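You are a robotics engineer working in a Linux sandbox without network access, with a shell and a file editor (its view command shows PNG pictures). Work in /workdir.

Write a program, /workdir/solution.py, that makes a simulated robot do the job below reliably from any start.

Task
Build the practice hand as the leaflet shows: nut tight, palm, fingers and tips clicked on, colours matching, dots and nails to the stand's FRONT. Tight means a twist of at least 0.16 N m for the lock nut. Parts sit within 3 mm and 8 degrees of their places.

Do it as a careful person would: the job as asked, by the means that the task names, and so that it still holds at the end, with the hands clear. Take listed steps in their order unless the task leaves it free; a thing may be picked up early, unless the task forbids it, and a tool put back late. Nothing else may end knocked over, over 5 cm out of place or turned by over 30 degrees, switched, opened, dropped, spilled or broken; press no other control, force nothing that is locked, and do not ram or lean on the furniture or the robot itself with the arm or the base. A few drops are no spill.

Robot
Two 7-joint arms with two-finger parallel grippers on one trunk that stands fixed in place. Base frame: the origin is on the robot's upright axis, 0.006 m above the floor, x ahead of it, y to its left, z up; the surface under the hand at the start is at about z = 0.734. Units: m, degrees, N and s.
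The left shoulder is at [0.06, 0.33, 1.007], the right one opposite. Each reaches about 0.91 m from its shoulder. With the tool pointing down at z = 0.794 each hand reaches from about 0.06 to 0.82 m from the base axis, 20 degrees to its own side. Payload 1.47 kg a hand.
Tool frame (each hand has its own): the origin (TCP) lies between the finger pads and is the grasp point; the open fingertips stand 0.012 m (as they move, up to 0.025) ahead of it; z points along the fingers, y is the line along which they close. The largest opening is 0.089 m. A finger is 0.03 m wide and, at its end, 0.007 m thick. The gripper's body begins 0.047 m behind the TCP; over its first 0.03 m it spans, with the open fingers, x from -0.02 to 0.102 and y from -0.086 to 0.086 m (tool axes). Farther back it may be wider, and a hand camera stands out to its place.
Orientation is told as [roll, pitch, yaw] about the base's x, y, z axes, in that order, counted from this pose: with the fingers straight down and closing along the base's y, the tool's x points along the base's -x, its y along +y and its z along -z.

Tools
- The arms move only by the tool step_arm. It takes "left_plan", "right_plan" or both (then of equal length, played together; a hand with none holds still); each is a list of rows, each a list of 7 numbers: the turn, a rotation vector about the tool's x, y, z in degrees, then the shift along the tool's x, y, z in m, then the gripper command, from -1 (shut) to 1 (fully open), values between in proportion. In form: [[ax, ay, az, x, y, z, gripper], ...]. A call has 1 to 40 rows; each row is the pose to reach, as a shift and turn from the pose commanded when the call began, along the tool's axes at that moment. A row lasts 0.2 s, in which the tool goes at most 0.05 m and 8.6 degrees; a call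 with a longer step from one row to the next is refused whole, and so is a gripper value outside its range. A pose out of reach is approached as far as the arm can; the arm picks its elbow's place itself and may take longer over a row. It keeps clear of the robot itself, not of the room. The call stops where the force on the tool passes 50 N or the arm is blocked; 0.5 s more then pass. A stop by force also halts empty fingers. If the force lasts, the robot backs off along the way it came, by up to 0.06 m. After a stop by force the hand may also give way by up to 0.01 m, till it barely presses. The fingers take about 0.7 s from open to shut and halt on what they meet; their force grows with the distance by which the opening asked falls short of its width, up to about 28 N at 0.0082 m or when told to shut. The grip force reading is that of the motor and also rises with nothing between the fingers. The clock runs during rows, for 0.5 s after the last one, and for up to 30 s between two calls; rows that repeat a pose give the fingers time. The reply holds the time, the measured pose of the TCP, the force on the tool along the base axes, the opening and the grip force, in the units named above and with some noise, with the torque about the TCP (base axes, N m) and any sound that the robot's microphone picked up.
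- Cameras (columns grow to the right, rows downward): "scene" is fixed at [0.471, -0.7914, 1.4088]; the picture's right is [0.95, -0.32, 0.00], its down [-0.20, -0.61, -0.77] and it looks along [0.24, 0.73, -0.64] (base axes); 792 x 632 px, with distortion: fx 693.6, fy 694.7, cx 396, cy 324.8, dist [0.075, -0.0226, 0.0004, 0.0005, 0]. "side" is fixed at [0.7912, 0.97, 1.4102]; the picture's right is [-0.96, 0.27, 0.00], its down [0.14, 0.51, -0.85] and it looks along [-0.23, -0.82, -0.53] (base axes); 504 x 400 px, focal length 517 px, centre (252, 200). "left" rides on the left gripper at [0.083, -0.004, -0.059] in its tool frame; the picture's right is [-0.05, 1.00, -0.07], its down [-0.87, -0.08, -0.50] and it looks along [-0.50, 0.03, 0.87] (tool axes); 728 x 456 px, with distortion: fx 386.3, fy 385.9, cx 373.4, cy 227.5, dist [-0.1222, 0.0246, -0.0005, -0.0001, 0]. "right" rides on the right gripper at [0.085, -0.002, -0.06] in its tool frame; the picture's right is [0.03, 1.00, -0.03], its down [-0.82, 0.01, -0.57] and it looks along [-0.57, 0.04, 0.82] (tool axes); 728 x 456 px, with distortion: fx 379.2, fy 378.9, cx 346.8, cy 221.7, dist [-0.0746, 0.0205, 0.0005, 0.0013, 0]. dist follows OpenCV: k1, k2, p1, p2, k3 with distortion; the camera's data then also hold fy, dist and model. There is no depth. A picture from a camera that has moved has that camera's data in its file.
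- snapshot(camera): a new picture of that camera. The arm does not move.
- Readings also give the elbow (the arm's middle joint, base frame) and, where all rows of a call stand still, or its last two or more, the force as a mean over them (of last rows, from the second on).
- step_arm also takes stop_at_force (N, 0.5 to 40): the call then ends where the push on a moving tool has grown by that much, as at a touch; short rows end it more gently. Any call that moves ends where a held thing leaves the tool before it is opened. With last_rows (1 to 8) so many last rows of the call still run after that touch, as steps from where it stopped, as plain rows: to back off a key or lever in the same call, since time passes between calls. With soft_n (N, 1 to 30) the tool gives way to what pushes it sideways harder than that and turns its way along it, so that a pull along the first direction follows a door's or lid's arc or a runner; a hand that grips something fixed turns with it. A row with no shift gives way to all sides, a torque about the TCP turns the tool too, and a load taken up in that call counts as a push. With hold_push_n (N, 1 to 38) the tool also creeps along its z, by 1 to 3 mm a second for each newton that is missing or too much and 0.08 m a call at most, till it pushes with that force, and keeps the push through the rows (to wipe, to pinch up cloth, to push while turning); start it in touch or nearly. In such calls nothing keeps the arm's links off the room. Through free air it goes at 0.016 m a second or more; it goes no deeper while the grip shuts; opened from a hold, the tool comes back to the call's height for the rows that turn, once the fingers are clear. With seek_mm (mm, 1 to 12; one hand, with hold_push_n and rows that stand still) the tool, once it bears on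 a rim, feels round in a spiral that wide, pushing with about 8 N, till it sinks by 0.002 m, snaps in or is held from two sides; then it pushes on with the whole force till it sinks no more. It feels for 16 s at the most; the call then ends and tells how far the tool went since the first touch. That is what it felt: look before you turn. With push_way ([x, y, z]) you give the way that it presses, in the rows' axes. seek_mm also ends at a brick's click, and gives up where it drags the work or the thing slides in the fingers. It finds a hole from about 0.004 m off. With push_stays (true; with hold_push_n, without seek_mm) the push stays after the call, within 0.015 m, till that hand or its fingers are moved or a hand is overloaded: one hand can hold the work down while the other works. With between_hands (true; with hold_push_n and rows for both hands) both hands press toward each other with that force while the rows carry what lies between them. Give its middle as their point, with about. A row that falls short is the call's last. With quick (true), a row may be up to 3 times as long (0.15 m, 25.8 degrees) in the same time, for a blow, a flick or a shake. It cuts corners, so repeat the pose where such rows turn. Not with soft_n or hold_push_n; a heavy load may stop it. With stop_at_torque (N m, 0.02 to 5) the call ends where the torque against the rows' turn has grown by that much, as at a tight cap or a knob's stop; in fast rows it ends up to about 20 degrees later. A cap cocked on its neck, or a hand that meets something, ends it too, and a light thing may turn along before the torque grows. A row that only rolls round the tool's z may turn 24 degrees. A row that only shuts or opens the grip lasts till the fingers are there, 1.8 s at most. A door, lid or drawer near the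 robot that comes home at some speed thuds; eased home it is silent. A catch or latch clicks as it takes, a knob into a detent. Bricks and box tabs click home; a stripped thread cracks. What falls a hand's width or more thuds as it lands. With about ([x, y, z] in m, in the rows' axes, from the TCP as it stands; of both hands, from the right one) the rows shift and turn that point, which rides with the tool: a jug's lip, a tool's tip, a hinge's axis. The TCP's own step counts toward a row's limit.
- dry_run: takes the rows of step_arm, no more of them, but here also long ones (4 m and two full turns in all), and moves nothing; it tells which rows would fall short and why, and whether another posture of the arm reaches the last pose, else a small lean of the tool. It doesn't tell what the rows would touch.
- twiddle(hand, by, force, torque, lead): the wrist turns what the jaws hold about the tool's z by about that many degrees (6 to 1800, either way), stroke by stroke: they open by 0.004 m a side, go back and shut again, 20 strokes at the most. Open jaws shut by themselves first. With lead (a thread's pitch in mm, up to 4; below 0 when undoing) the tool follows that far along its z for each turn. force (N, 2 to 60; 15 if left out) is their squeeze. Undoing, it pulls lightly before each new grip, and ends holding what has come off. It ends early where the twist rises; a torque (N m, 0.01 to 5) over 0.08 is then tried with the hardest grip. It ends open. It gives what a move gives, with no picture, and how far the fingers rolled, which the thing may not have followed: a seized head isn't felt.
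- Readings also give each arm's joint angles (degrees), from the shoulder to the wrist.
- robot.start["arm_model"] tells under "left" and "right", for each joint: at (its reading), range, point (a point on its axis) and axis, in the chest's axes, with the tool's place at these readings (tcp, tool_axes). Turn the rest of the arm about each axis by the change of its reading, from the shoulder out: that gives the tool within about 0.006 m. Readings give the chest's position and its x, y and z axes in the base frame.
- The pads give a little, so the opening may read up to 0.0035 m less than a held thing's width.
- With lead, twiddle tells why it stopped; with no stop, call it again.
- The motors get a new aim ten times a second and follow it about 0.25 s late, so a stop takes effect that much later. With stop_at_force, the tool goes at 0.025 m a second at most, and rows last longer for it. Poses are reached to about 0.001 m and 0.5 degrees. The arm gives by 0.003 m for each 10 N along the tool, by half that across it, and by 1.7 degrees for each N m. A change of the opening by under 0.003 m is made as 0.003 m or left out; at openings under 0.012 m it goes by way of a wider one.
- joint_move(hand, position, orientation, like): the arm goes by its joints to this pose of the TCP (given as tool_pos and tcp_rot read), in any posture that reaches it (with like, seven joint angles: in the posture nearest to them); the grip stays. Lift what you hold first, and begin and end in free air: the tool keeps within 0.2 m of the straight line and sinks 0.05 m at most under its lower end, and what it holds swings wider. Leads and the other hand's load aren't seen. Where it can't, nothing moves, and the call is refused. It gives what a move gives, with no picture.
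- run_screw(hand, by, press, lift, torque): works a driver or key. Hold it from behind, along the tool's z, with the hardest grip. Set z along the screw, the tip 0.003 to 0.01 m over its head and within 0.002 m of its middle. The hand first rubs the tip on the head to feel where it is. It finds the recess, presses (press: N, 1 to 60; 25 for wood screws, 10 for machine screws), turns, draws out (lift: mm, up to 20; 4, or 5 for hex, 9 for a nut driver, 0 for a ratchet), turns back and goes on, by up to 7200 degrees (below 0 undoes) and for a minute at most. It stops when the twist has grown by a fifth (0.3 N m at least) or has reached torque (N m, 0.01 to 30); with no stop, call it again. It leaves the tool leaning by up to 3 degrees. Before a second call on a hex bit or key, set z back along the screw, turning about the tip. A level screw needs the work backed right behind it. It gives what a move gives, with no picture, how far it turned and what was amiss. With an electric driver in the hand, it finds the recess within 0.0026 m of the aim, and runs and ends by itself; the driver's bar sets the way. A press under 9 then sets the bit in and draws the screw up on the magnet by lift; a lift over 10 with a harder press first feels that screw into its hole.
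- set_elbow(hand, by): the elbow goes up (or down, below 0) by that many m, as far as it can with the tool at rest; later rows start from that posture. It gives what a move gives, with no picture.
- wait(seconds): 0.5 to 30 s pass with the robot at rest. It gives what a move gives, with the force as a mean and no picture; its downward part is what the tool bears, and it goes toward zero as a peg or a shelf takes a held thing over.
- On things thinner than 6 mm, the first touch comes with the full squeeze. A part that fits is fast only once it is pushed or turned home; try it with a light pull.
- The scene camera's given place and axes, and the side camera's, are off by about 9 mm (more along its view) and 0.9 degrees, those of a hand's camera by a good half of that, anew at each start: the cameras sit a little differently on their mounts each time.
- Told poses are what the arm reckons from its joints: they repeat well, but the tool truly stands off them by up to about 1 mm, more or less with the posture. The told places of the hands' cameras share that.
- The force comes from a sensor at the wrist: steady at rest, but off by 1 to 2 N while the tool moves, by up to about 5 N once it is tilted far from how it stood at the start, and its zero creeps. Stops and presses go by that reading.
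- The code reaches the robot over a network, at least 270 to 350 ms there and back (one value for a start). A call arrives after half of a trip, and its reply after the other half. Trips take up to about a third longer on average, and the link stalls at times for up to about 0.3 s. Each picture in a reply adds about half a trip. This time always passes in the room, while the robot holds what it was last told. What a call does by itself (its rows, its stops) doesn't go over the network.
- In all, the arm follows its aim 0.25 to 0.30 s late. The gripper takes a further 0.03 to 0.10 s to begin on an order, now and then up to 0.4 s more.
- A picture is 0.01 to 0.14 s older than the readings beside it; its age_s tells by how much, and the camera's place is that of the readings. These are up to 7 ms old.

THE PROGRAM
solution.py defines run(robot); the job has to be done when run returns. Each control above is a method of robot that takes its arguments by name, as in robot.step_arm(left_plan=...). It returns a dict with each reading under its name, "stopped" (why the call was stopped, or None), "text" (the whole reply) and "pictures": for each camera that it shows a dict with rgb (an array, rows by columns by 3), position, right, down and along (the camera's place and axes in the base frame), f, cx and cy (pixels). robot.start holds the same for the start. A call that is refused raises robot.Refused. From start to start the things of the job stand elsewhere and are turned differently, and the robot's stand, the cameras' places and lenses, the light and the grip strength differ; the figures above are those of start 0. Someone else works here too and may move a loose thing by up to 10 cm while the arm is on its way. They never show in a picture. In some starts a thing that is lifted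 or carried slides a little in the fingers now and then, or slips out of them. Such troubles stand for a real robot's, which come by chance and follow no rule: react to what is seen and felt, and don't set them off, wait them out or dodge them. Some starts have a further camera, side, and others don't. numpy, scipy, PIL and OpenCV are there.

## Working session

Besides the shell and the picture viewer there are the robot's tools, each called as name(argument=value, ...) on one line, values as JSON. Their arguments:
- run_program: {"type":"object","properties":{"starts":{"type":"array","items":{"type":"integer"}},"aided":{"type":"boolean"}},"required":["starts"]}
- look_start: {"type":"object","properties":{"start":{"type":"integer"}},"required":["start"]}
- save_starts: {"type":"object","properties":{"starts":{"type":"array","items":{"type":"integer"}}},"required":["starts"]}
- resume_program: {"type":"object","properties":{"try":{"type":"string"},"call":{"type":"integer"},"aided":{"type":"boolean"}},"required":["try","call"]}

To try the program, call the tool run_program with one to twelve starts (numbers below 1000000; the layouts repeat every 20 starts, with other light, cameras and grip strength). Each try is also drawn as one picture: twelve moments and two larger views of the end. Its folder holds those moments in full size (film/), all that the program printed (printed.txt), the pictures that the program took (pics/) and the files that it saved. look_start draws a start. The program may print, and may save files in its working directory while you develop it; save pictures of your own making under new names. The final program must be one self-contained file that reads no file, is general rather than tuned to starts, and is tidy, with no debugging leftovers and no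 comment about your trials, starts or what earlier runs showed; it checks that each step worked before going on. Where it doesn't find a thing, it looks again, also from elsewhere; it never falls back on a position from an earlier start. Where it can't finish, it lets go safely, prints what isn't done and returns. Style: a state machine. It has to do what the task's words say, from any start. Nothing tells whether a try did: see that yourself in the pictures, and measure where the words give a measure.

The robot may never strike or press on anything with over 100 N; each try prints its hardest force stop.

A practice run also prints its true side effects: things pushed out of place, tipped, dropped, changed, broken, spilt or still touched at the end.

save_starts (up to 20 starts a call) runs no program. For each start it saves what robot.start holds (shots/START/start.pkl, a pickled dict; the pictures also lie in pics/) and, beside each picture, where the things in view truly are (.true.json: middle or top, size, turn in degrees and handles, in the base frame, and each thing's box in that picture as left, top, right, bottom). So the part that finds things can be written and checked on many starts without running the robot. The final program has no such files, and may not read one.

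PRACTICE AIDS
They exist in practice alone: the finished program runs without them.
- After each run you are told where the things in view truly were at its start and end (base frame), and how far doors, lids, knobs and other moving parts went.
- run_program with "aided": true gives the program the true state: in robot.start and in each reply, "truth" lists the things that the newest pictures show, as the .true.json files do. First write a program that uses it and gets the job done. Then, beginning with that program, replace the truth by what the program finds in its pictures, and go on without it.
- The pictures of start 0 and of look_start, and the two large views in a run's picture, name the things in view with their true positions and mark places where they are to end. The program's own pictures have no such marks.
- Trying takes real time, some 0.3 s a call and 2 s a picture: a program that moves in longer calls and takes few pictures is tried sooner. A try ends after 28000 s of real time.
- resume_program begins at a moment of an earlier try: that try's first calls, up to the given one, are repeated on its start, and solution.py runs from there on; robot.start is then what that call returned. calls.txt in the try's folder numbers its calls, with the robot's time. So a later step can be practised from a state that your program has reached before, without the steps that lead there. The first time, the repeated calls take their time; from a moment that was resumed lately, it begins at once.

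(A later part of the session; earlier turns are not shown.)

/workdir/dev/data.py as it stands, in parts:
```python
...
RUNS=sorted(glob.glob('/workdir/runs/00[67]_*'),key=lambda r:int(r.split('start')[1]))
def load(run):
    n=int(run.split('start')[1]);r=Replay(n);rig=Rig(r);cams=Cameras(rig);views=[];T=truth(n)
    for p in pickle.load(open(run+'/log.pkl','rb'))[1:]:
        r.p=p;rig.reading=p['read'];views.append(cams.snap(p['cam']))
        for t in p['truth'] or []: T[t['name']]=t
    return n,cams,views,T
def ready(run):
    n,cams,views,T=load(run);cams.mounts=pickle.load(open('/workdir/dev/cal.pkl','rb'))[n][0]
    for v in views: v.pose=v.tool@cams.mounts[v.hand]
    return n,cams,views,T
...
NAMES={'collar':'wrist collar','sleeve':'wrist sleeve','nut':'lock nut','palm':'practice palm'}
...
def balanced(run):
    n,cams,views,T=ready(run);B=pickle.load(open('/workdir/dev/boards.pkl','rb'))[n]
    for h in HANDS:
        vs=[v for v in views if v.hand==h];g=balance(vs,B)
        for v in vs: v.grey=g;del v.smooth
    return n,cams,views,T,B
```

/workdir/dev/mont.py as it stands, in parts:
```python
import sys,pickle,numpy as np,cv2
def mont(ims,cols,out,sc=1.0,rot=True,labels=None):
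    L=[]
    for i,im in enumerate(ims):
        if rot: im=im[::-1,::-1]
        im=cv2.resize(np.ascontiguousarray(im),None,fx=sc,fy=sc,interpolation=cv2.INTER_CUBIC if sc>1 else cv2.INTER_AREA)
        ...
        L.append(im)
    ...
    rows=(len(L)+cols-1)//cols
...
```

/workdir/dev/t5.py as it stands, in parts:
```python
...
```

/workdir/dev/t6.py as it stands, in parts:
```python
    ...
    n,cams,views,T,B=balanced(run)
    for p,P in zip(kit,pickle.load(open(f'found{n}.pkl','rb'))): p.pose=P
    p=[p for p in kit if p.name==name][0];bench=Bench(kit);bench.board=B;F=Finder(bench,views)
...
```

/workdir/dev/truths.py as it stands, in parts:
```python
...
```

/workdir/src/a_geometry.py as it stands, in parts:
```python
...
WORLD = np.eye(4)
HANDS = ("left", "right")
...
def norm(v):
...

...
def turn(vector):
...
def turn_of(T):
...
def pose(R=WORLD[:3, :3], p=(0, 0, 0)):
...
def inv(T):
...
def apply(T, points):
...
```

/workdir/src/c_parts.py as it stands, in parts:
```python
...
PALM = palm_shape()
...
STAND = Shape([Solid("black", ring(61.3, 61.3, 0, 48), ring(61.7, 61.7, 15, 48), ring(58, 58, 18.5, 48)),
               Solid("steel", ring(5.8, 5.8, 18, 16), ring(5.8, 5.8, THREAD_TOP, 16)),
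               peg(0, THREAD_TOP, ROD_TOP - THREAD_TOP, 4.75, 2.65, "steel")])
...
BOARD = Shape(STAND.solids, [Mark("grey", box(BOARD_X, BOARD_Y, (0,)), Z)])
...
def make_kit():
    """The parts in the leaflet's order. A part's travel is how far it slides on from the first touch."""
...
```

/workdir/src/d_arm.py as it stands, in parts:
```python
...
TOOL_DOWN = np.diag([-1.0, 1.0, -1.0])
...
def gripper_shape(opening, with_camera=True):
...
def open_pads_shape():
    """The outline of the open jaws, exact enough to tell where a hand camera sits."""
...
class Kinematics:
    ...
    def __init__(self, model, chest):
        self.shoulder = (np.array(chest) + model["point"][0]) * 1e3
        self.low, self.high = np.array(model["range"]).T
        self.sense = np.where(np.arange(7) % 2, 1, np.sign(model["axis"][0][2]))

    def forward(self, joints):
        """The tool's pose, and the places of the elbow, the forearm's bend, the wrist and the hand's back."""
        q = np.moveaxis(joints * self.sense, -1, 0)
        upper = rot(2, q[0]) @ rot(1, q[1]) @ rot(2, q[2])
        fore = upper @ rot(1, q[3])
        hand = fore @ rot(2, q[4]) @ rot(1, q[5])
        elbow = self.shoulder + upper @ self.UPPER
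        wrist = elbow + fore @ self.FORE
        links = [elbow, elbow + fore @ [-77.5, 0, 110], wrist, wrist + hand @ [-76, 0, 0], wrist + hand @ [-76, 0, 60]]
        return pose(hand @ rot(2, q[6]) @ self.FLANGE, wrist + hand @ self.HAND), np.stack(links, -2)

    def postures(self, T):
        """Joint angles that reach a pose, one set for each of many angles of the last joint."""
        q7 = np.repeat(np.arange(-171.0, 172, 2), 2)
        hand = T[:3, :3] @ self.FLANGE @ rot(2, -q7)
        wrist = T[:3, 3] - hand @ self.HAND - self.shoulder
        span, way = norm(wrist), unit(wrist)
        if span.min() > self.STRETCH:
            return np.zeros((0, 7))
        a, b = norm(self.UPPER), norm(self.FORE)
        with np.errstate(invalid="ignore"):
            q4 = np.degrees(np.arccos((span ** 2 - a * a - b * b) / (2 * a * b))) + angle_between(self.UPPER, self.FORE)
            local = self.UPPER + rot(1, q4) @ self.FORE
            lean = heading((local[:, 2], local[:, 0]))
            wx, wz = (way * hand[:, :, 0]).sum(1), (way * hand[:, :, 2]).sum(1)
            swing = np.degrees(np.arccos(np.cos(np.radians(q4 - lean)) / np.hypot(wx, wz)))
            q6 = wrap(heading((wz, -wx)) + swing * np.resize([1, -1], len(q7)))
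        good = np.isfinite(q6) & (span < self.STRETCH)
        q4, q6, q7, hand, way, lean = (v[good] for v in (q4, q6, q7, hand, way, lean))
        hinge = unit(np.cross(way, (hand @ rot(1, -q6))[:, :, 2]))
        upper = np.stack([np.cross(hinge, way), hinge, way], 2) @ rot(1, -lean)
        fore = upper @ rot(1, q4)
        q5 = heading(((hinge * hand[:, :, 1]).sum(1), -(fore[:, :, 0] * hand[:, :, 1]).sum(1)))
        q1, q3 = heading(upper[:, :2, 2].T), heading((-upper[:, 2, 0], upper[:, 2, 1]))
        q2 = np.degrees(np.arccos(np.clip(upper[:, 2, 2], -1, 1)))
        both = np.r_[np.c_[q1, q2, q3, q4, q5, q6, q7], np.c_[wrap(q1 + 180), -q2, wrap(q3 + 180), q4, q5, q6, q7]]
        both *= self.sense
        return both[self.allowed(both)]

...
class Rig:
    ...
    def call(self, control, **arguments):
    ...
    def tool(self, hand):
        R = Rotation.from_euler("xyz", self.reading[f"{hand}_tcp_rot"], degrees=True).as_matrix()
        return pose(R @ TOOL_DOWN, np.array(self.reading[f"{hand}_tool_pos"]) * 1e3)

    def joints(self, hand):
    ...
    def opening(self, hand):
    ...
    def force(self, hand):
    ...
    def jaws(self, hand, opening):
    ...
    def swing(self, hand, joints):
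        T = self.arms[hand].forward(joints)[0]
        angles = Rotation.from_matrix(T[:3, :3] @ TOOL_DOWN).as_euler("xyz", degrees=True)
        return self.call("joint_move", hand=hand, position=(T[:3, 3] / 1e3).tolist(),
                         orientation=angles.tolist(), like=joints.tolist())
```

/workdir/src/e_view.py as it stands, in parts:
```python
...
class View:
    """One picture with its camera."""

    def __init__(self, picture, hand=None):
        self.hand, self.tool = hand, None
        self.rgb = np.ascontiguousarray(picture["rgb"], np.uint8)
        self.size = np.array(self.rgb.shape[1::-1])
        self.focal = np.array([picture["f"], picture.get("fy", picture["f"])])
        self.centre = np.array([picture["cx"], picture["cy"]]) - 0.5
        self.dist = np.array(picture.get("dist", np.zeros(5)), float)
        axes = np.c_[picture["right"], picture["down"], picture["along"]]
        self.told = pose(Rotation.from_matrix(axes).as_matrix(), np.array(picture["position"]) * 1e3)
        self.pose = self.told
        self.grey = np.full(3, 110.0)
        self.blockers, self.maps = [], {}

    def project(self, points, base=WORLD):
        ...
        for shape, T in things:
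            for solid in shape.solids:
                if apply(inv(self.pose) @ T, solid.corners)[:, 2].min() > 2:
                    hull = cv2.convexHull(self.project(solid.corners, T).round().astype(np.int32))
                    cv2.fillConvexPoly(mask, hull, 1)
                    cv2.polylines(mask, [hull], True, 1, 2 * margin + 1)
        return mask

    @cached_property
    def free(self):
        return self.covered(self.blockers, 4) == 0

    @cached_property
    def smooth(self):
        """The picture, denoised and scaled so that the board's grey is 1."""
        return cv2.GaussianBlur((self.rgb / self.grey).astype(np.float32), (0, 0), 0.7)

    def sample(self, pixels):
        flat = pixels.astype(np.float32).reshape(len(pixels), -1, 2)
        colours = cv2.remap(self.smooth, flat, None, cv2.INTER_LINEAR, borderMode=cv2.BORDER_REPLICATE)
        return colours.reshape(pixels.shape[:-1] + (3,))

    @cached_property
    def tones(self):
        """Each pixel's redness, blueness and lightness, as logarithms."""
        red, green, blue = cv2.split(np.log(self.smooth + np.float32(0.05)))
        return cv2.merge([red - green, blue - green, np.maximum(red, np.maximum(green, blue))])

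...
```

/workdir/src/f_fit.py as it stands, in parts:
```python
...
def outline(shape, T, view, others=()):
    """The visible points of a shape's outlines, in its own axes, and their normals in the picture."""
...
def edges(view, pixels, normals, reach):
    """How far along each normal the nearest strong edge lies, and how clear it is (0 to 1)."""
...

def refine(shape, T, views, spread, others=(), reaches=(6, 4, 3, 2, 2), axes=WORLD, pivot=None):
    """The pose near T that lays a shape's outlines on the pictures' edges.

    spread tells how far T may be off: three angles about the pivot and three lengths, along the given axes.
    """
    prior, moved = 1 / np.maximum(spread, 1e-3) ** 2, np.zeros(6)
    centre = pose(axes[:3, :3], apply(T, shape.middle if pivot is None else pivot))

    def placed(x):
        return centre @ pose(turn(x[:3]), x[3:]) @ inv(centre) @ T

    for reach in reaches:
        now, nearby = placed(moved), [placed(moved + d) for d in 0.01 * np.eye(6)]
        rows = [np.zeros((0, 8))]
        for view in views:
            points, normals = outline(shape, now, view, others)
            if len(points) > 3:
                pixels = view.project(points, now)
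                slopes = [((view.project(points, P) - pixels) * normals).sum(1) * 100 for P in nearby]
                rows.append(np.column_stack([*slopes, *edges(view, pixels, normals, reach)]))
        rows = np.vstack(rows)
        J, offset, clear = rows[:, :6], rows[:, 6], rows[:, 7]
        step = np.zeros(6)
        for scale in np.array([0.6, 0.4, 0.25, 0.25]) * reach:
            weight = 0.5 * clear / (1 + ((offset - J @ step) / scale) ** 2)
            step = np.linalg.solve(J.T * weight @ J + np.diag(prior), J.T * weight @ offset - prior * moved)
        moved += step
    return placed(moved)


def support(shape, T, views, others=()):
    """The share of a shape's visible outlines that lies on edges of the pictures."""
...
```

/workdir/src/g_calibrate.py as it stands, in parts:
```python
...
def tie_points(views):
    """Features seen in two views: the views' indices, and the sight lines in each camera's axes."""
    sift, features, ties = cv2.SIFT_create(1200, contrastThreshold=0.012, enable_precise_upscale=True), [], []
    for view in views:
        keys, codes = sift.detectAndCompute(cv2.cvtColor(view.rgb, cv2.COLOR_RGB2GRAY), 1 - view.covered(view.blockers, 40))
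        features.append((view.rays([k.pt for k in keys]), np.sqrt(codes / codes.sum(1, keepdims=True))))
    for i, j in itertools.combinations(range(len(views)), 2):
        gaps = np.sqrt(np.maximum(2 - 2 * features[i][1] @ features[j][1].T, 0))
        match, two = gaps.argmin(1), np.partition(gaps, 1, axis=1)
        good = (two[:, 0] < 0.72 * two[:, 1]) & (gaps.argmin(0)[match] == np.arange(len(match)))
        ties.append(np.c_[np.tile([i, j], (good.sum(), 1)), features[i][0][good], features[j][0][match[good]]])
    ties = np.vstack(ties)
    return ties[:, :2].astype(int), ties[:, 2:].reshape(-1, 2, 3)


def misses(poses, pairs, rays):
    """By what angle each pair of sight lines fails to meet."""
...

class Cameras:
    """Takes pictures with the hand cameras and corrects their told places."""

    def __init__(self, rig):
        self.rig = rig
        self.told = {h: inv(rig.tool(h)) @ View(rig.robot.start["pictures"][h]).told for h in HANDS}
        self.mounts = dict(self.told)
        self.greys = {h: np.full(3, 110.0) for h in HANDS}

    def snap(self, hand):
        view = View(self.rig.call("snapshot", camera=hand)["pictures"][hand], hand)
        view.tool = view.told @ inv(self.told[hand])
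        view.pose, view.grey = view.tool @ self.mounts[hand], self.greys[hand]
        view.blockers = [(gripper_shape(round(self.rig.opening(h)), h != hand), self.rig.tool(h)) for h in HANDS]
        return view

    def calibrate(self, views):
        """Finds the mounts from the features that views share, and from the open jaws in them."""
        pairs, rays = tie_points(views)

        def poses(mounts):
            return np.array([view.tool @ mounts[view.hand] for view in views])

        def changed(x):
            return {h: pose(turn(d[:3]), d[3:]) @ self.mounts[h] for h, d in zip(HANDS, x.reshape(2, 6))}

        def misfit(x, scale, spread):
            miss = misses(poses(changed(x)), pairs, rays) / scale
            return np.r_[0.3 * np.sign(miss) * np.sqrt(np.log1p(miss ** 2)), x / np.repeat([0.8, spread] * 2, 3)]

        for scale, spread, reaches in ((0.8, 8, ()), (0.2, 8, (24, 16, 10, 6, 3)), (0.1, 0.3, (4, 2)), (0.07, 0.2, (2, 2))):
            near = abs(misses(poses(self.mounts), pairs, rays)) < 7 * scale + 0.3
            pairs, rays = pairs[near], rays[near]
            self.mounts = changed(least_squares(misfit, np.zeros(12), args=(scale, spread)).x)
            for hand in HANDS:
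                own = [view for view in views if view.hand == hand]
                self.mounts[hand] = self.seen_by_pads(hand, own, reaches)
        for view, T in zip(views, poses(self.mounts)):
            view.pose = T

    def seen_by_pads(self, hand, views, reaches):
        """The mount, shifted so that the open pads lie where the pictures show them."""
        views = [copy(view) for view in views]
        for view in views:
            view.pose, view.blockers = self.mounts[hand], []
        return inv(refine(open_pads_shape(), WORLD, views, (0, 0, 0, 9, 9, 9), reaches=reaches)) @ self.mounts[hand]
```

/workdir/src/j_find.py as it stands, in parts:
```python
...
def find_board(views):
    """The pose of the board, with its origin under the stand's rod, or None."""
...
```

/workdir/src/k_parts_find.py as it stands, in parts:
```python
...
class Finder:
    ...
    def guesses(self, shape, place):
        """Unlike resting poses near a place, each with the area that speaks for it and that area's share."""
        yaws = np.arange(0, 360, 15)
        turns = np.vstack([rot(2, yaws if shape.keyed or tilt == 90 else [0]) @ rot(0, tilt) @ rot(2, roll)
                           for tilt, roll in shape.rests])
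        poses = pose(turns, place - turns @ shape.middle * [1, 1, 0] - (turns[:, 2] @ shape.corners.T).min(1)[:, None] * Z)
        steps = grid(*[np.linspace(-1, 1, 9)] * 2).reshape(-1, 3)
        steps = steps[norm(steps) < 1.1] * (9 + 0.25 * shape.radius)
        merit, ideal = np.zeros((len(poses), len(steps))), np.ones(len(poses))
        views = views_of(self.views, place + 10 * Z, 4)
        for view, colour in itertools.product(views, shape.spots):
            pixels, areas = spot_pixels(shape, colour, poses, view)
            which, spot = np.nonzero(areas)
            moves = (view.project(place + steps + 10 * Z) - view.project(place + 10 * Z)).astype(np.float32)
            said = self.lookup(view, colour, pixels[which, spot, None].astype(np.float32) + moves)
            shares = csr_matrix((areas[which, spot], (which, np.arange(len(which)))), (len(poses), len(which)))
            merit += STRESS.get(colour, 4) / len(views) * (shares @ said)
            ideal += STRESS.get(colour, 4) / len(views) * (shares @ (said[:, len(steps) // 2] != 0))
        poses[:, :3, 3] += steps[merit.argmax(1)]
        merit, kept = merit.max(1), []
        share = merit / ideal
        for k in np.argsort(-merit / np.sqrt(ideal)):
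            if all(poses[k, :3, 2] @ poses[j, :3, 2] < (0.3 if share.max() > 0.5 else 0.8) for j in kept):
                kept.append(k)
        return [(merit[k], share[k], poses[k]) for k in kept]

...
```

```bash
cd /workdir/dev && cat > t7.py <<'E'
from data import *
for run in RUNS:
    if run.split('start')[1] not in sys.argv[1:]: continue
    n,cams,views,T,B=balanced(run)
    pairs,rays=tie_points(views);m=misses(np.array([v.pose for v in views]),pairs,rays);ok=abs(m)<.6
    print(n,[(int((ok&(pairs==i).any(1)).sum()),round(float(np.median(abs(m[ok&(pairs==i).any(1)]))),2)) for i in range(12)])
    for i,v in enumerate(views):
        if i<6: continue
        print(i,round(support(BOARD,B,[v]),2),(refine(BOARD,B,[v],(0,0,1,3,3,3))-B)[:3,3])
    mont([v.rgb for v in views[6:]],3,'../v/m.png',.8)
E
python t7.py 2 3 7
```

```text
2 [(182, 0.06), (160, 0.06), (133, 0.03), (128, 0.04), (172, 0.04), (144, 0.06), (180, 0.06), (93, 0.08), (79, 0.11), (53, 0.09), (105, 0.07), (139, 0.03)]
6 0.64 [ 1.22  1.16 -1.43]
7 0.66 [-0.2  -0.87  0.76]
8 0.42 [-1.14 -1.41 -1.37]
9 0.49 [-0.05 -0.49 -2.42]
10 0.48 [-1.55  1.24 -0.94]
11 0.64 [ 0.    1.3  -1.48]
3 [(115, 0.09), (87, 0.09), (96, 0.1), (53, 0.09), (51, 0.14), (71, 0.06), (216, 0.06), (113, 0.09), (97, 0.09), (78, 0.13), (190, 0.06), (119, 0.08)]
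6 0.62 [ 0.78  0.76 -2.02]
7 0.54 [-0.37  1.64 -0.4 ]
8 0.47 [ 0.87  1.75 -0.01]
9 0.54 [-0.83  0.21 -2.22]
10 0.65 [ 0.38  0.78 -0.28]
11 0.73 [ 0.08 -0.49 -0.68]
7 [(126, 0.06), (126, 0.06), (99, 0.07), (77, 0.08), (61, 0.06), (73, 0.1), (174, 0.09), (127, 0.13), (117, 0.17), (78, 0.13), (128, 0.13), (96, 0.1)]
6 0.54 [ 1.67  1.14 -1.84]
7 0.39 [0.34 3.46 2.09]
8 0.24 [0.94 3.52 3.14]
9 0.36 [-0.63  1.97  0.17]
10 0.42 [ 0.51  2.19 -0.36]
11 0.69 [ 0.02 -0.25 -0.3 ]
```

View /workdir/v/m.png

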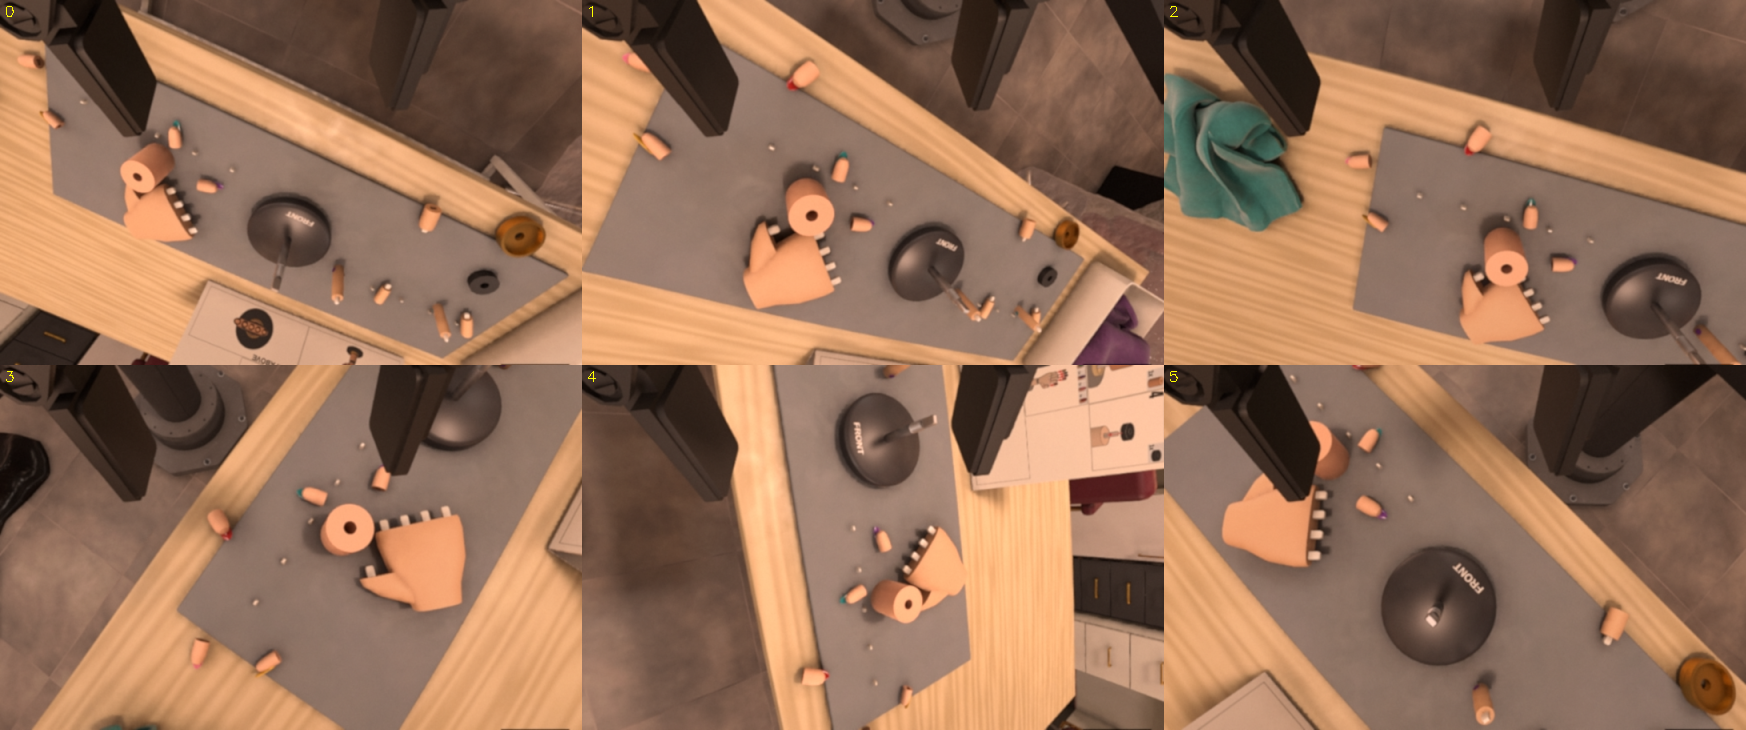

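```bash
cd /workdir/dev && cat > t8.py <<'E'
from data import *
kit=make_kit();PADS=open_pads_shape()
for run in RUNS:
  if run.split('start')[1] not in sys.argv[1:]: continue
  for mode in (0,1,2):
    n,cams,views,T,B=balanced(run);pairs,rays=tie_points(views);ok=abs(misses(np.array([v.pose for v in views]),pairs,rays))<.6;pairs,rays=pairs[ok],rays[ok]
    for v in views: v.pose=WORLD
    uv=np.array([[views[i].project(r*100) for i,r in zip(p,rr)] for p,rr in zip(pairs,rays)])
    th=[(BOARD,B)]+[(p.shape,P) for p,P in zip(kit,pickle.load(open(f'found{n}.pkl','rb')))]
    base=[(v.focal,v.centre,v.dist) for v in views];e=1e-3
    sig=np.r_[([1,1,1,5,5,5]+([5,5,5,3] if mode==1 else [e]*4))*2,([.15]*3+[.6]*3 if mode==2 else [e]*6)*12,[e,e,1,3,3,3],[5]*84]
    D=lambda d:pose(turn(d[:3]),d[3:6])
    def setx(x):
        pv=[]
        for i,(v,(f,c,d)) in enumerate(zip(views,base)):
            k=x[10*(i//6):][:10];M=D(k)@cams.mounts[v.hand];v.pose=v.tool@D(x[20+6*i:])@M;v.focal=f+k[6];v.centre=c+k[7:9];v.dist=d+[k[9]/100,0,0,0,0]
            w=copy(v);w.pose=M;w.blockers=[];pv.append(w)
        return [(s,P@D(x[92+6*j:])) for j,(s,P) in enumerate(th)],pv
    for v in views: v.smooth
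    x=np.zeros(len(sig))
    for reach in (5,4,3,2,2):
        t,pv=setx(x);obs=[]
        for i,v in enumerate(views):
            for j,(s,P) in enumerate(t+[(PADS,WORLD)]):
                w=v if j<15 else pv[i];p,N=outline(s,P,w,t[1:j]+t[j+1:]+([(STAND,B)] if j else []) if j<15 else [])
                if len(p)>3: u=w.project(p,P);o,c=edges(w,u,N,reach);obs.append((i,j,p,N,u+N*o[:,None],c*(1 if j<15 else .2)))
        def res(x):
            t,pv=setx(x);r=np.zeros_like(rays)
            for i,v in enumerate(views): r[pairs==i]=v.rays(uv[pairs==i])
            return np.r_[np.concatenate([(((views[i].project(p,t[j][1]) if j<15 else pv[i].project(p))-u)*N).sum(1) for i,j,p,N,u,c in obs]),6.5*misses(np.array([v.pose for v in views]),pairs,r)]
        r=res(x);J=np.array([(res(x+d)-r)*100 if s>e else r*0 for d,s in zip(np.eye(len(x))*.01,sig)]).T;c=np.r_[np.concatenate([o[5] for o in obs]),np.full(len(pairs),2)];d=0*x
        for k in range(5): W=c/(1+((r+J@d)/(reach/4))**2);d=-np.linalg.solve(J.T*W@J+np.diag(sig**-2.),J.T*W@r+x/sig**2)
        x+=d
    r=res(x);t,_=setx(x);E=np.array([apply(P,s.middle)-np.array(T[NAMES[p.name]]['centre'])*1e3 for (s,P),p in zip(t[1:],kit)])
    print(n,mode,np.median(abs(r[:-len(pairs)])).round(2),np.median(abs(r[-len(pairs):])).round(2),x[:10],x[10:20],x[20:92].reshape(12,6).std(0),'err',np.median(norm(E)).round(2),norm(E[9:]).mean().round(2))
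E
export OMP_NUM_THREADS=1; python t8.py 7 20 > a.txt & python t8.py 3 9; wait; cat a.txt
```

```text
3 0 0.44 0.59 [ 0.1   0.16  0.07  0.11  0.08 -0.21  0.    0.    0.    0.  ] [-0.07  0.11  0.14 -0.02  0.06 -0.45  0.    0.    0.    0.  ] [0. 0. 0. 0. 0. 0.] err 1.36 3.68
3 1 0.42 0.58 [ 0.23  0.56  0.09  0.68 -0.18  0.64 -0.55 -1.27 -3.03  0.18] [-0.1   0.04  0.1  -0.19  0.13 -0.61  0.6   0.34  0.51 -0.44] [0. 0. 0. 0. 0. 0.] err 1.37 3.49
3 2 0.22 0.31 [ 0.11  0.27 -0.08  0.03 -0.03 -0.04  0.    0.    0.    0.  ] [ 0.22  0.25 -0.14  0.03 -0.08  0.36  0.    0.    0.    0.  ] [0.16 0.1  0.08 0.5  0.94 0.51] err 1.08 0.91
9 0 0.37 0.44 [-0.03  0.15 -0.13  0.11 -0.04 -1.76  0.    0.    0.    0.  ] [-0.01  0.16 -0.07 -0.01 -0.01 -1.45  0.    0.    0.    0.  ] [0. 0. 0. 0. 0. 0.] err 0.9 0.67
9 1 0.3 0.39 [ 0.14  0.   -0.05 -0.4  -0.33  0.76 -3.04 -1.42  0.01  0.04] [-0.18  0.21 -0.18 -0.07  0.3   0.83 -2.    1.28 -1.47 -0.3 ] [0. 0. 0. 0. 0. 0.] err 1.0 0.73
9 2 0.22 0.24 [-0.1   0.08 -0.18 -0.   -0.08 -0.01  0.    0.    0.    0.  ] [ 0.01  0.18 -0.14  0.02 -0.05 -0.09  0.    0.    0.    0.  ] [0.1  0.11 0.07 0.48 0.5  0.29] err 1.29 1.03
7 0 0.46 0.57 [-0.03  0.1   0.01 -0.07 -0.   -0.59  0.    0.    0.    0.  ] [-0.    0.02  0.05 -0.06  0.01  0.24  0.    0.    0.    0.  ] [0. 0. 0. 0. 0. 0.] err 1.16 5.42
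7 1 0.44 0.61 [ 0.07  0.1   0.08 -0.14 -0.1   0.09 -0.45 -0.72 -0.26 -0.12] [-0.03  0.32  0.05  0.87  0.03 -0.3   2.46 -0.08 -1.93 -0.13] [0. 0. 0. 0. 0. 0.] err 1.22 5.05
7 2 0.28 0.34 [-0.18  0.24  0.09  0.05  0.02 -0.13  0.    0.    0.    0.  ] [-0.03  0.22 -0.05 -0.03 -0.02 -0.01  0.    0.    0.    0.  ] [0.21 0.15 0.11 0.72 0.64 0.5 ] err 1.27 1.18
20 0 0.28 0.25 [ 0.    0.02 -0.04  0.09  0.06  0.07  0.    0.    0.    0.  ] [ 0.    0.04  0.01 -0.    0.   -0.01  0.    0.    0.    0.  ] [0. 0. 0. 0. 0. 0.] err 0.87 0.99
20 1 0.27 0.24 [-0.02 -0.15 -0.05 -0.28  0.   -0.19  0.   -0.12  1.38 -0.04] [-0.04 -0.09 -0.02 -0.28  0.12 -0.01 -0.69  0.48  0.86  0.13] [0. 0. 0. 0. 0. 0.] err 0.9 1.13
20 2 0.22 0.21 [-0.04  0.19  0.01  0.   -0.01 -0.    0.    0.    0.    0.  ] [-0.04  0.23 -0.01  0.01 -0.01 -0.01  0.    0.    0.    0.  ] [0.15 0.06 0.11 0.45 0.5  0.27] err 1.36 1.01
```

```bash
cd /workdir/dev && python - <<'E'
s=open('t8.py').read()
s=s.replace("for mode in (0,1,2):","for mode in (2,3):")
s=s.replace("[5]*84]","[5]*84,[.2 if mode==3 else e]*14]\n    LOG=pickle.load(open(run+'/log.pkl','rb'))[1:];Q=[np.array(p['read'][p['cam']+'_joint angles']) for p in LOG];A=cams.rig.arms")
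s=s.replace("v.pose=v.tool@D(x[20+6*i:])@M","v.pose=v.tool@inv(A[v.hand].forward(Q[i])[0])@A[v.hand].forward(Q[i]+x[182+7*(i//6):][:7])[0]@D(x[20+6*i:])@M")
s+="""    if mode==3: print(x[182:])
    if mode==2 and n in(7,3):
        for i,(v,p) in enumerate(zip(views,LOG)):
            cams.rig.reading=p['read'];d=inv(cams.rig.tool(v.hand))@v.tool;R=v.tool[:3,:3];y=x[20+6*i:][:6];f=inv(v.tool)@A[v.hand].forward(Q[i])[0]
            print('   ',y,R@y[:3],R@y[3:],turn_of(d),d[:3,3],p.get('age_s'))
"""
open('t8.py','w').write(s)
E
export OMP_NUM_THREADS=1; python t8.py 7 20 > a.txt & python t8.py 3 9; wait; cat a.txt
```

```text
3 2 0.22 0.31 [ 0.11  0.27 -0.08  0.03 -0.03 -0.04  0.    0.    0.    0.  ] [ 0.22  0.25 -0.14  0.03 -0.08  0.36  0.    0.    0.    0.  ] [0.16 0.1  0.08 0.5  0.94 0.51] err 1.08 0.91
    [ 0.01 -0.04 -0.03 -0.73 -1.43 -0.7 ] [-0.02  0.04  0.02] [-0.88  1.42 -0.54] [ 0.03  0.   -0.01] [0.11 0.09 0.55] 0.021
    [ 0.01 -0.01  0.05 -0.17 -1.25 -1.32] [ 0.04 -0.02 -0.03] [-0.09  1.81  0.26] [ 0.04  0.09 -0.01] [-0.27  0.26  0.19] 0.034
    [ 0.13 -0.01  0.1  -0.01 -0.69 -0.98] [ 0.16 -0.04  0.04] [-0.54  0.84  0.67] [-0.07 -0.05  0.04] [-0.42  0.31  0.79] 0.035
    [ 0.08  0.24 -0.05  0.58 -0.28 -0.09] [ 0.24 -0.06  0.08] [-0.03  0.56  0.32] [-0.04 -0.04  0.01] [-0.2  -0.08  0.08] 0.028
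    [-0.08 -0.06 -0.07  0.29 -0.71  0.26] [-0.01 -0.12 -0.02] [-0.73  0.12 -0.33] [-0.05  0.    0.08] [0.09 0.01 0.53] 0.045
    [ 0.03 -0.06  0.01 -0.18 -0.3  -0.08] [0.06 0.02 0.  ] [0.05 0.36 0.  ] [-0.05 -0.02 -0.07] [-0.38  0.09  0.34] 0.026
    [-0.24  0.04  0.   -0.28  0.9  -0.42] [-0.05 -0.13 -0.2 ] [ 0.03 -1.02  0.15] [ 0.14 -0.01 -0.01] [ 0.28 -0.12  0.61] 0.04
    [-0.27  0.12 -0.06 -0.82  1.59 -1.  ] [-0.12 -0.19 -0.2 ] [ 0.02 -1.99 -0.49] [ 0.08 -0.05 -0.04] [ 0.76  0.1  -0.16] 0.03
    [-0.33 -0.08  0.01 -0.49  1.07 -0.31] [-0.22 -0.03 -0.26] [-0.09 -1.21 -0.06] [ 0.01 -0.11  0.  ] [-0.42 -0.3   0.48] 0.034
    [ 0.16  0.02  0.18  0.91 -0.13  0.17] [ 0.14 -0.17 -0.1 ] [ 0.71 -0.56  0.23] [ 0.13 -0.03  0.02] [-0.01  0.04  0.11] 0.031
    [ 0.17 -0.13  0.11 -0.6   0.02  0.27] [ 0.11 -0.2   0.08] [ 0.29  0.31 -0.5 ] [ 0.14 -0.06 -0.07] [-0.04 -0.09 -0.25] 0.018
    [-0.15  0.08  0.1   0.16  1.19 -0.52] [ 0.01 -0.12 -0.16] [ 0.93 -0.75  0.55] [ 0.03 -0.05 -0.04] [-0.19 -0.26  0.44] 0.028
3 3 0.25 0.31 [ 0.1   0.2  -0.07  0.12 -0.02 -0.19  0.    0.    0.    0.  ] [ 0.25  0.09 -0.32  0.1  -0.17  0.2   0.    0.    0.    0.  ] [0. 0. 0. 0. 0. 0.] err 0.77 0.68
[ 0.02  0.09 -0.04 -0.07  0.06  0.05 -0.03 -0.18  0.02  0.02 -0.04  0.08 -0.14  0.14]
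9 2 0.22 0.24 [-0.1   0.08 -0.18 -0.   -0.08 -0.01  0.    0.    0.    0.  ] [ 0.01  0.18 -0.14  0.02 -0.05 -0.09  0.    0.    0.    0.  ] [0.1  0.11 0.07 0.48 0.5  0.29] err 1.29 1.03
9 3 0.25 0.26 [-0.1  -0.04 -0.15  0.05 -0.07 -0.13  0.    0.    0.    0.  ] [ 0.02 -0.   -0.07  0.02 -0.02 -0.15  0.    0.    0.    0.  ] [0. 0. 0. 0. 0. 0.] err 1.13 0.95
[-0.07  0.05  0.04 -0.05  0.07 -0.04 -0.07 -0.05  0.1   0.09 -0.1   0.08 -0.02 -0.  ]
7 2 0.28 0.34 [-0.18  0.24  0.09  0.05  0.02 -0.13  0.    0.    0.    0.  ] [-0.03  0.22 -0.05 -0.03 -0.02 -0.01  0.    0.    0.    0.  ] [0.21 0.15 0.11 0.72 0.64 0.5 ] err 1.27 1.18
    [ 0.13  0.13 -0.09  0.03 -0.93 -0.28] [-0.02 -0.1   0.18] [-0.17  0.96  0.01] [-0.02  0.11  0.01] [-0.12 -0.79  0.64] 0.04
    [ 0.15  0.16  0.13  0.01 -0.87 -1.03] [ 0.08 -0.23  0.08] [-0.03  1.31  0.34] [-0.05  0.09  0.06] [-0.21  0.1   0.62] 0.035
    [ 0.24  0.04  0.03  0.17 -0.86 -0.43] [ 0.15 -0.09  0.16] [0.03 0.86 0.44] [-0.12  0.11  0.03] [-0.24 -0.    0.42] 0.023
    [-0.16 -0.01 -0.21  0.75  0.01 -0.77] [-0.11 -0.21  0.12] [0.16 0.31 1.02] [-0.03  0.1  -0.  ] [-0.27 -0.13  0.12] 0.021
    [-0.11 -0.18 -0.19  0.02  0.23 -0.21] [-0.11 -0.26  0.  ] [ 0.16 -0.05  0.26] [-0.1   0.07  0.11] [-1.02 -0.52  0.41] 0.045
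    [ 0.27 -0.08  0.01 -0.22 -0.59 -0.42] [ 0.24 -0.1   0.1 ] [0.1  0.69 0.29] [0.02 0.09 0.13] [-0.16 -0.09  0.5 ] 0.03
    [-0.09  0.13 -0.12 -0.68  0.25 -0.49] [-0.06 -0.19  0.  ] [-0.48 -0.67 -0.29] [-0.01  0.07 -0.01] [0.3  0.21 0.54] 0.038
    [-0.21 -0.12 -0.04 -1.73  1.14 -0.86] [-0.22  0.02 -0.1 ] [-0.76 -1.78 -1.14] [ 0.01  0.01 -0.11] [0.77 0.3  0.15] 0.041
    [-0.3  -0.27 -0.1  -1.27  0.88 -0.7 ] [-0.35  0.13 -0.19] [-0.88 -1.39 -0.42] [-0.03  0.01 -0.  ] [0.34 0.21 0.64] 0.039
    [ 0.21  0.27  0.13  0.41 -0.11  0.06] [-0.03 -0.36 -0.03] [ 0.35 -0.22  0.12] [0.02 0.17 0.09] [0.19 0.45 0.56] 0.037
    [ 0.37 -0.02  0.11 -0.41 -0.09  0.97] [-0.05 -0.37  0.13] [ 0.63 -0.25 -0.81] [-0.02  0.05 -0.03] [ 0.13 -0.4   0.76] 0.051
    [-0.1   0.   -0.01  0.72  0.21 -0.15] [-0.05 -0.08 -0.03] [0.51 0.36 0.44] [-0.   0.1  0. ] [0.13 0.04 0.41] 0.049
7 3 0.3 0.37 [-0.17  0.07  0.28  0.09  0.1  -0.14  0.    0.    0.    0.  ] [ 0.14  0.1   0.04  0.12  0.02 -0.23  0.    0.    0.    0.  ] [0. 0. 0. 0. 0. 0.] err 0.98 0.94
[-0.08 -0.13 -0.05  0.01  0.09 -0.02  0.12 -0.12 -0.    0.06  0.13 -0.07 -0.28 -0.03]
20 2 0.22 0.21 [-0.04  0.19  0.01  0.   -0.01 -0.    0.    0.    0.    0.  ] [-0.04  0.23 -0.01  0.01 -0.01 -0.01  0.    0.    0.    0.  ] [0.15 0.06 0.11 0.45 0.5  0.27] err 1.36 1.01
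20 3 0.23 0.22 [-0.01  0.04  0.04  0.03  0.02 -0.03  0.    0.    0.    0.  ] [-0.02  0.05 -0.06  0.06 -0.05 -0.12  0.    0.    0.    0.  ] [0. 0. 0. 0. 0. 0.] err 0.56 0.53
[-0.04  0.05 -0.    0.   -0.01 -0.03  0.09  0.    0.04 -0.02 -0.02 -0.05 -0.02  0.05]
```

```bash
cd /workdir && python - <<'E'
s=open('/workdir/src/g_calibrate.py').read()
a=s.index("class Cameras:")
s=s[:a]+'''class Cameras:
    """Takes pictures with the hand cameras and corrects their told places."""

    def __init__(self, rig):
        self.rig = rig
        self.told = {h: inv(rig.tool(h)) @ View(rig.robot.start["pictures"][h]).told for h in HANDS}
        self.mounts = dict(self.told)
        self.greys = {h: np.full(3, 130.0) for h in HANDS}

    def snap(self, hand):
        view = View(self.rig.call("snapshot", camera=hand)["pictures"][hand], hand, self.rig.joints(hand))
        view.grey = self.greys[hand]
        view.blockers = [(gripper_shape(round(self.rig.opening(h)), h != hand), self.rig.tool(h)) for h in HANDS]
        return self.place(view)

    def place(self, view):
        view.tool = view.told @ inv(self.told[view.hand]) @ self.rig.arms[view.hand].correction(view.joints)
        view.pose = view.tool @ self.mounts[view.hand]
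        return view


class Calibration:
    """Finds the cameras' mounts and the joints' zero errors from views taken with open jaws."""

    SPREAD = np.repeat([0.6, 7, 0.1] * 2, [3, 3, 7] * 2)

    def __init__(self, cameras, views):
        self.cameras, self.views, self.pads = cameras, views, open_pads_shape()
        self.errors = np.zeros(len(self.SPREAD))
        self.pairs, self.rays = tie_points(views)
        self.adjust([], (24, 12, 6, 4), with_outlines=False)
        for hand, errors in zip(HANDS, self.errors.reshape(2, -1)):
            own = [self.from_tool(view) for view in views if view.hand == hand]
            errors[3:6] -= refine(self.pads, WORLD, own, (0, 0, 0, 9, 9, 9), reaches=(28, 18, 10, 6, 3))[:3, 3]
        self.adjust([], (8, 4, 3, 2))

    def from_tool(self, view):
        view = copy(view)
        view.pose, view.blockers = self.cameras.mounts[view.hand], []
        return view

    def assume(self, x, things):
        """Puts a set of errors into force. Returns each sighting as a view, a shape and a pose."""
        errors, moves = np.split(x, [len(self.errors)])
        for hand, e in zip(HANDS, errors.reshape(2, -1)):
            self.cameras.mounts[hand] = pose(turn(e[:3]), e[3:6]) @ self.cameras.told[hand]
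            self.cameras.rig.arms[hand].zeros = e[6:]
        things = [(shape, T @ pose(turn(m[:3]), m[3:])) for (shape, T), m in zip(things, moves.reshape(-1, 6))]
        return ([(view, *thing) for view in map(self.cameras.place, self.views) for thing in things]
                + [(self.from_tool(view), self.pads, WORLD) for view in self.views])

    def adjust(self, things, reaches, with_outlines=True):
        """Fits the errors, and the poses of the things in view, the first of which is level. Returns those poses."""
        spread = np.r_[self.SPREAD, np.full(6 * len(things), 3.0)]
        spread[len(self.SPREAD):][:2] = 1e-3
        x = np.r_[self.errors, np.zeros(6 * len(things))]
        for reach in reaches:
            marks = self.measure(self.assume(x, things), things, reach) if with_outlines else {}

            def misfits(x):
                sightings = self.assume(x, things)
                return np.concatenate([((sightings[k][0].project(points, sightings[k][2]) - pixels) * normals).sum(1)
                                       for k, (points, normals, pixels, _) in marks.items()]
                                      + [6.5 * misses(np.array([v.pose for v in self.views]), self.pairs, self.rays)])

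            misfit = misfits(x)
            slopes = np.array([(misfits(x + d) - misfit) * 100 for d in 0.01 * np.eye(len(x))]).T
            trust = np.concatenate([mark[3] for mark in marks.values()] + [np.full(len(self.pairs), 2.0)])
            x += robust_step(slopes, -misfit, trust, reach, spread, x)
        self.errors = x[:len(self.errors)]
        return [T for _, _, T in self.assume(x, things)[:len(things)]]

    def measure(self, sightings, things, reach):
        """The outline points of each sighting, with the edges found for them."""
        marks = {}
        for k, (view, shape, T) in enumerate(sightings):
            points, normals = outline(shape, T, view, [t for t in things if t[0] is not shape and shape is not self.pads])
            if len(points) > 3:
                offset, clear = edges(view, view.project(points, T), normals, reach)
                marks[k] = (points, normals, view.project(points, T) + normals * offset[:, None],
                            clear * (0.2 if shape is self.pads else 0.7))
        return marks


'''
s=s.replace("features.append((view.rays","view.smooth\n        features.append((view.rays") if 0 else s
open('/workdir/src/g_calibrate.py','w').write(s)

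s=open('/workdir/src/f_fit.py').read()
s=s.replace('''def refine(shape''','''def robust_step(slopes, offsets, trust, reach, spread, moved):
    """The least-squares step that explains the offsets, heeding no outliers and straying little from the start."""
    prior, step = 1 / np.maximum(spread, 1e-3) ** 2, np.zeros(len(moved))
    for scale in np.array([0.6, 0.4, 0.25, 0.25]) * reach:
        weighted = slopes.T * (trust / (1 + ((offsets - slopes @ step) / scale) ** 2))
        step = np.linalg.solve(weighted @ slopes + np.diag(prior), weighted @ offsets - prior * moved)
    return step


def refine(shape''')
s=s.replace("    prior, moved = 1 / np.maximum(spread, 1e-3) ** 2, np.zeros(6)\n","    moved = np.zeros(6)\n")
a=s.index("        J, offset, clear = rows");b=s.index("    return placed(moved)")
s=s[:a]+"        moved += robust_step(rows[:, :6], rows[:, 6], 0.5 * rows[:, 7], reach, spread, moved)\n"+s[b:]
open('/workdir/src/f_fit.py','w').write(s)

s=open('/workdir/src/e_view.py').read()
s=s.replace("hand=None):\n        self.hand, self.tool = hand, None","hand=None, joints=None):\n        self.hand, self.joints, self.tool = hand, joints, None")
s=s.replace('''    @cached_property
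    def smooth(self):
        """The picture, denoised and scaled so that the board's grey is 1."""
        return cv2.GaussianBlur((self.rgb / self.grey).astype(np.float32), (0, 0), 0.7)

    def sample(self, pixels):
''','''    def sample(self, pixels):
        """The colours at pixels, scaled so that the board's grey is 1."""
''')
s=s.replace("        return colours.reshape(pixels.shape[:-1] + (3,))","        return colours.reshape(pixels.shape[:-1] + (3,)) / np.float32(self.grey)")
s=s.replace("np.log(self.smooth + np.float32(0.05))","np.log(self.smooth / np.float32(self.grey) + np.float32(0.05))")
s=s.replace("        self.size = np","        self.smooth = cv2.GaussianBlur(self.rgb.astype(np.float32), (0, 0), 0.7)\n        self.size = np")
s=s.replace("self.grey = np.full(3, 110.0)","self.grey = np.ones(3)")
open('/workdir/src/e_view.py','w').write(s)

s=open('/workdir/src/d_arm.py').read()
s=s.replace('''np.sign(model["axis"][0][2]))
''','''np.sign(model["axis"][0][2]))
        self.zeros = np.zeros(7)
''')
s=s.replace("np.moveaxis(joints * self.sense, -1, 0)","np.moveaxis((joints + self.zeros) * self.sense, -1, 0)")
s=s.replace("        both *= self.sense\n","        both = both * self.sense - self.zeros\n")
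s=s.replace('''    def postures(self, T):''','''    def told(self, joints):
        """The tool's pose as the robot reckons it, not knowing its joints' zero errors."""
        return self.forward(joints - self.zeros)[0]

    def correction(self, joints):
        return inv(self.told(joints)) @ self.forward(joints)[0]

    def postures(self, T):''')
s=s.replace('''        return pose(R @ TOOL_DOWN, np.array(self.reading[f"{hand}_tool_pos"]) * 1e3)''','''        told = pose(R @ TOOL_DOWN, np.array(self.reading[f"{hand}_tool_pos"]) * 1e3)
        return told @ self.arms[hand].correction(self.joints(hand))''')
s=s.replace("        T = self.arms[hand].forward(joints)[0]\n        angles","        T = self.arms[hand].told(joints)\n        angles")
open('/workdir/src/d_arm.py','w').write(s)

s=open('/workdir/src/k_parts_find.py').read()
s=s.replace('''            if all(poses[k, :3, 2] @ poses[j, :3, 2] < (0.3 if share.max() > 0.5 else 0.8) for j in kept):
''','''            alike = (poses[k, :3, :3] * poses[kept, :3, :3]).sum(1)[:, 0 if shape is PALM else 2:].min(1)
            if (alike < (0.3 if share.max() > 0.5 else 0.8)).all():
''')
open('/workdir/src/k_parts_find.py','w').write(s)

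s=open('/workdir/dev/data.py').read()
s=s.replace("""cams.mounts=pickle.load(open('/workdir/dev/cal.pkl','rb'))[n][0]
    for v in views: v.pose=v.tool@cams.mounts[v.hand]""","""cams.mounts,z,_=pickle.load(open(f'/workdir/dev/cal{n}.pkl','rb'))
    for h in HANDS: cams.rig.arms[h].zeros=z[h]
    for v in views: cams.place(v)""").replace("pickle.load(open('/workdir/dev/boards.pkl','rb'))[n]","pickle.load(open(f'/workdir/dev/cal{n}.pkl','rb'))[2]").replace(";del v.smooth","")
open('/workdir/dev/data.py','w').write(s)
E
cat > dev/t2.py <<'E'
from data import *
for run in RUNS:
    if len(sys.argv)>1 and run.split('start')[1] not in sys.argv[1:]: continue
    n,cams,views,T=load(run);t=time.time();C=Calibration(cams,views);B=find_board(views);s0=support(BOARD,B,views)
    B,=C.adjust([(BOARD,B)],(6,4,3,2))
    st=T['practice hand stand'];tr=np.r_[st['centre'][:2],T['lock nut']['foot_top_z'][0]]*1e3
    print(n,B[:3,3]-tr,np.array([s0,support(BOARD,B,views)]+[support(C.pads,WORLD,[C.from_tool(v) for v in views if v.hand==h]) for h in HANDS]),round(time.time()-t,1))
    pickle.dump((cams.mounts,{h:cams.rig.arms[h].zeros for h in HANDS},B),open(f'cal{n}.pkl','wb'))
E
cd dev; export OMP_NUM_THREADS=1; A="2 3 26 4 5 7 8 21"; B="14 17 20 9 10 11 12"; python t2.py $A & python t2.py $B; wait;  python t5.py $A & python t5.py $B; wait
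```

```text
9 [ 0.44  0.59 -0.34] [0.63 0.67 0.86 0.78] 4.7
10 [ 0.94 -0.06 -0.28] [0.68 0.73 0.86 0.83] 4.2
11 [ 0.71  0.08 -0.86] [0.71 0.75 0.86 0.84] 4.4
12 [-0.1   0.76 -0.99] [0.68 0.72 0.8  0.78] 4.9
14 [ 1.07 -0.89  0.46] [0.66 0.68 0.82 0.8 ] 4.3
17 [ 1.47 -0.24  0.05] [0.65 0.7  0.8  0.8 ] 5.0
20 [ 0.16  1.03 -0.7 ] [0.65 0.69 0.82 0.83] 4.7
2 [ 0.29 -1.7   0.31] [0.67 0.69 0.89 0.84] 5.4
3 [ 1.01  0.26 -0.74] [0.68 0.75 0.9  0.86] 4.7
4 [-0.16  0.35 -0.7 ] [0.67 0.71 0.84 0.82] 4.3
5 [ 0.85 -0.76 -0.11] [0.71 0.75 0.89 0.85] 4.7
7 [ 0.83  1.49 -0.62] [0.63 0.67 0.83 0.76] 4.5
8 [-0.39 -0.85 -0.58] [0.68 0.72 0.84 0.82] 5.3
21 [-0.35  0.87  0.06] [0.68 0.7  0.87 0.85] 4.1
26 [-0.32  0.76 -0.26] [0.66 0.69 0.8  0.79] 4.1
9 19 s  0.48 0.88 0.57 0.72 0.83 0.80 0.74 0.83 0.76 0.61 0.65 0.68 0.61 0.73
2 19 s  0.59 [sleeve 0.47 e3 a0] 0.66 0.75 0.66 0.76 0.76 0.79 0.74 0.54 [index tip 0.64 e3 a0] 0.59 0.61 0.75
10 19 s  0.40 0.91 0.83 0.82 0.66 0.66 0.67 0.66 0.52 0.70 0.82 0.64 0.69 0.75
3 21 s  0.55 0.93 0.79 0.80 0.80 0.74 0.80 0.74 0.75 0.67 0.64 0.68 0.62 0.36
11 16 s  0.43 0.84 0.83 0.82 0.72 0.74 0.80 0.84 0.75 0.63 0.61 0.74 0.42 0.69
4 16 s  0.47 0.65 0.86 0.62 0.77 0.79 0.68 0.74 0.71 0.67 0.64 0.72 0.70 0.74
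5 17 s  0.62 0.58 0.89 0.80 0.67 0.74 [middle finger 0.43 e6 a1] 0.83 0.76 0.62 0.59 0.58 0.50 0.63
12 21 s  0.43 0.91 0.74 0.79 0.79 0.76 0.86 0.67 0.80 0.52 0.67 0.49 0.55 0.71
7 18 s  0.52 0.85 0.79 0.72 0.71 0.87 0.70 0.66 0.69 0.65 [index tip MISSING] 0.64 0.70 0.55
14 19 s  0.47 0.80 0.60 0.73 0.73 [index finger 0.75 e44 a0] 0.82 [ring finger 0.65 e43 a1] 0.69 0.70 0.80 0.55 0.64 0.67
8 18 s  0.57 0.90 0.85 0.83 0.74 0.80 0.85 0.66 0.59 0.77 0.82 0.64 0.55 0.72
17 18 s  [collar 0.52 e4 a161] 0.89 0.61 0.74 0.74 0.78 0.75 0.67 0.78 0.65 0.62 0.57 0.72 0.67
21 18 s  0.67 0.83 0.84 0.83 0.80 0.78 0.80 0.71 0.68 0.64 0.70 0.70 0.58 0.68
20 19 s  0.65 [sleeve 0.59 e7 a4] 0.71 0.78 0.73 0.76 0.82 0.58 0.64 0.77 0.74 0.67 0.76 0.62
26 20 s  0.37 0.95 0.80 0.80 0.83 0.74 0.69 0.65 0.59 0.45 0.80 0.69 0.45 0.69
```

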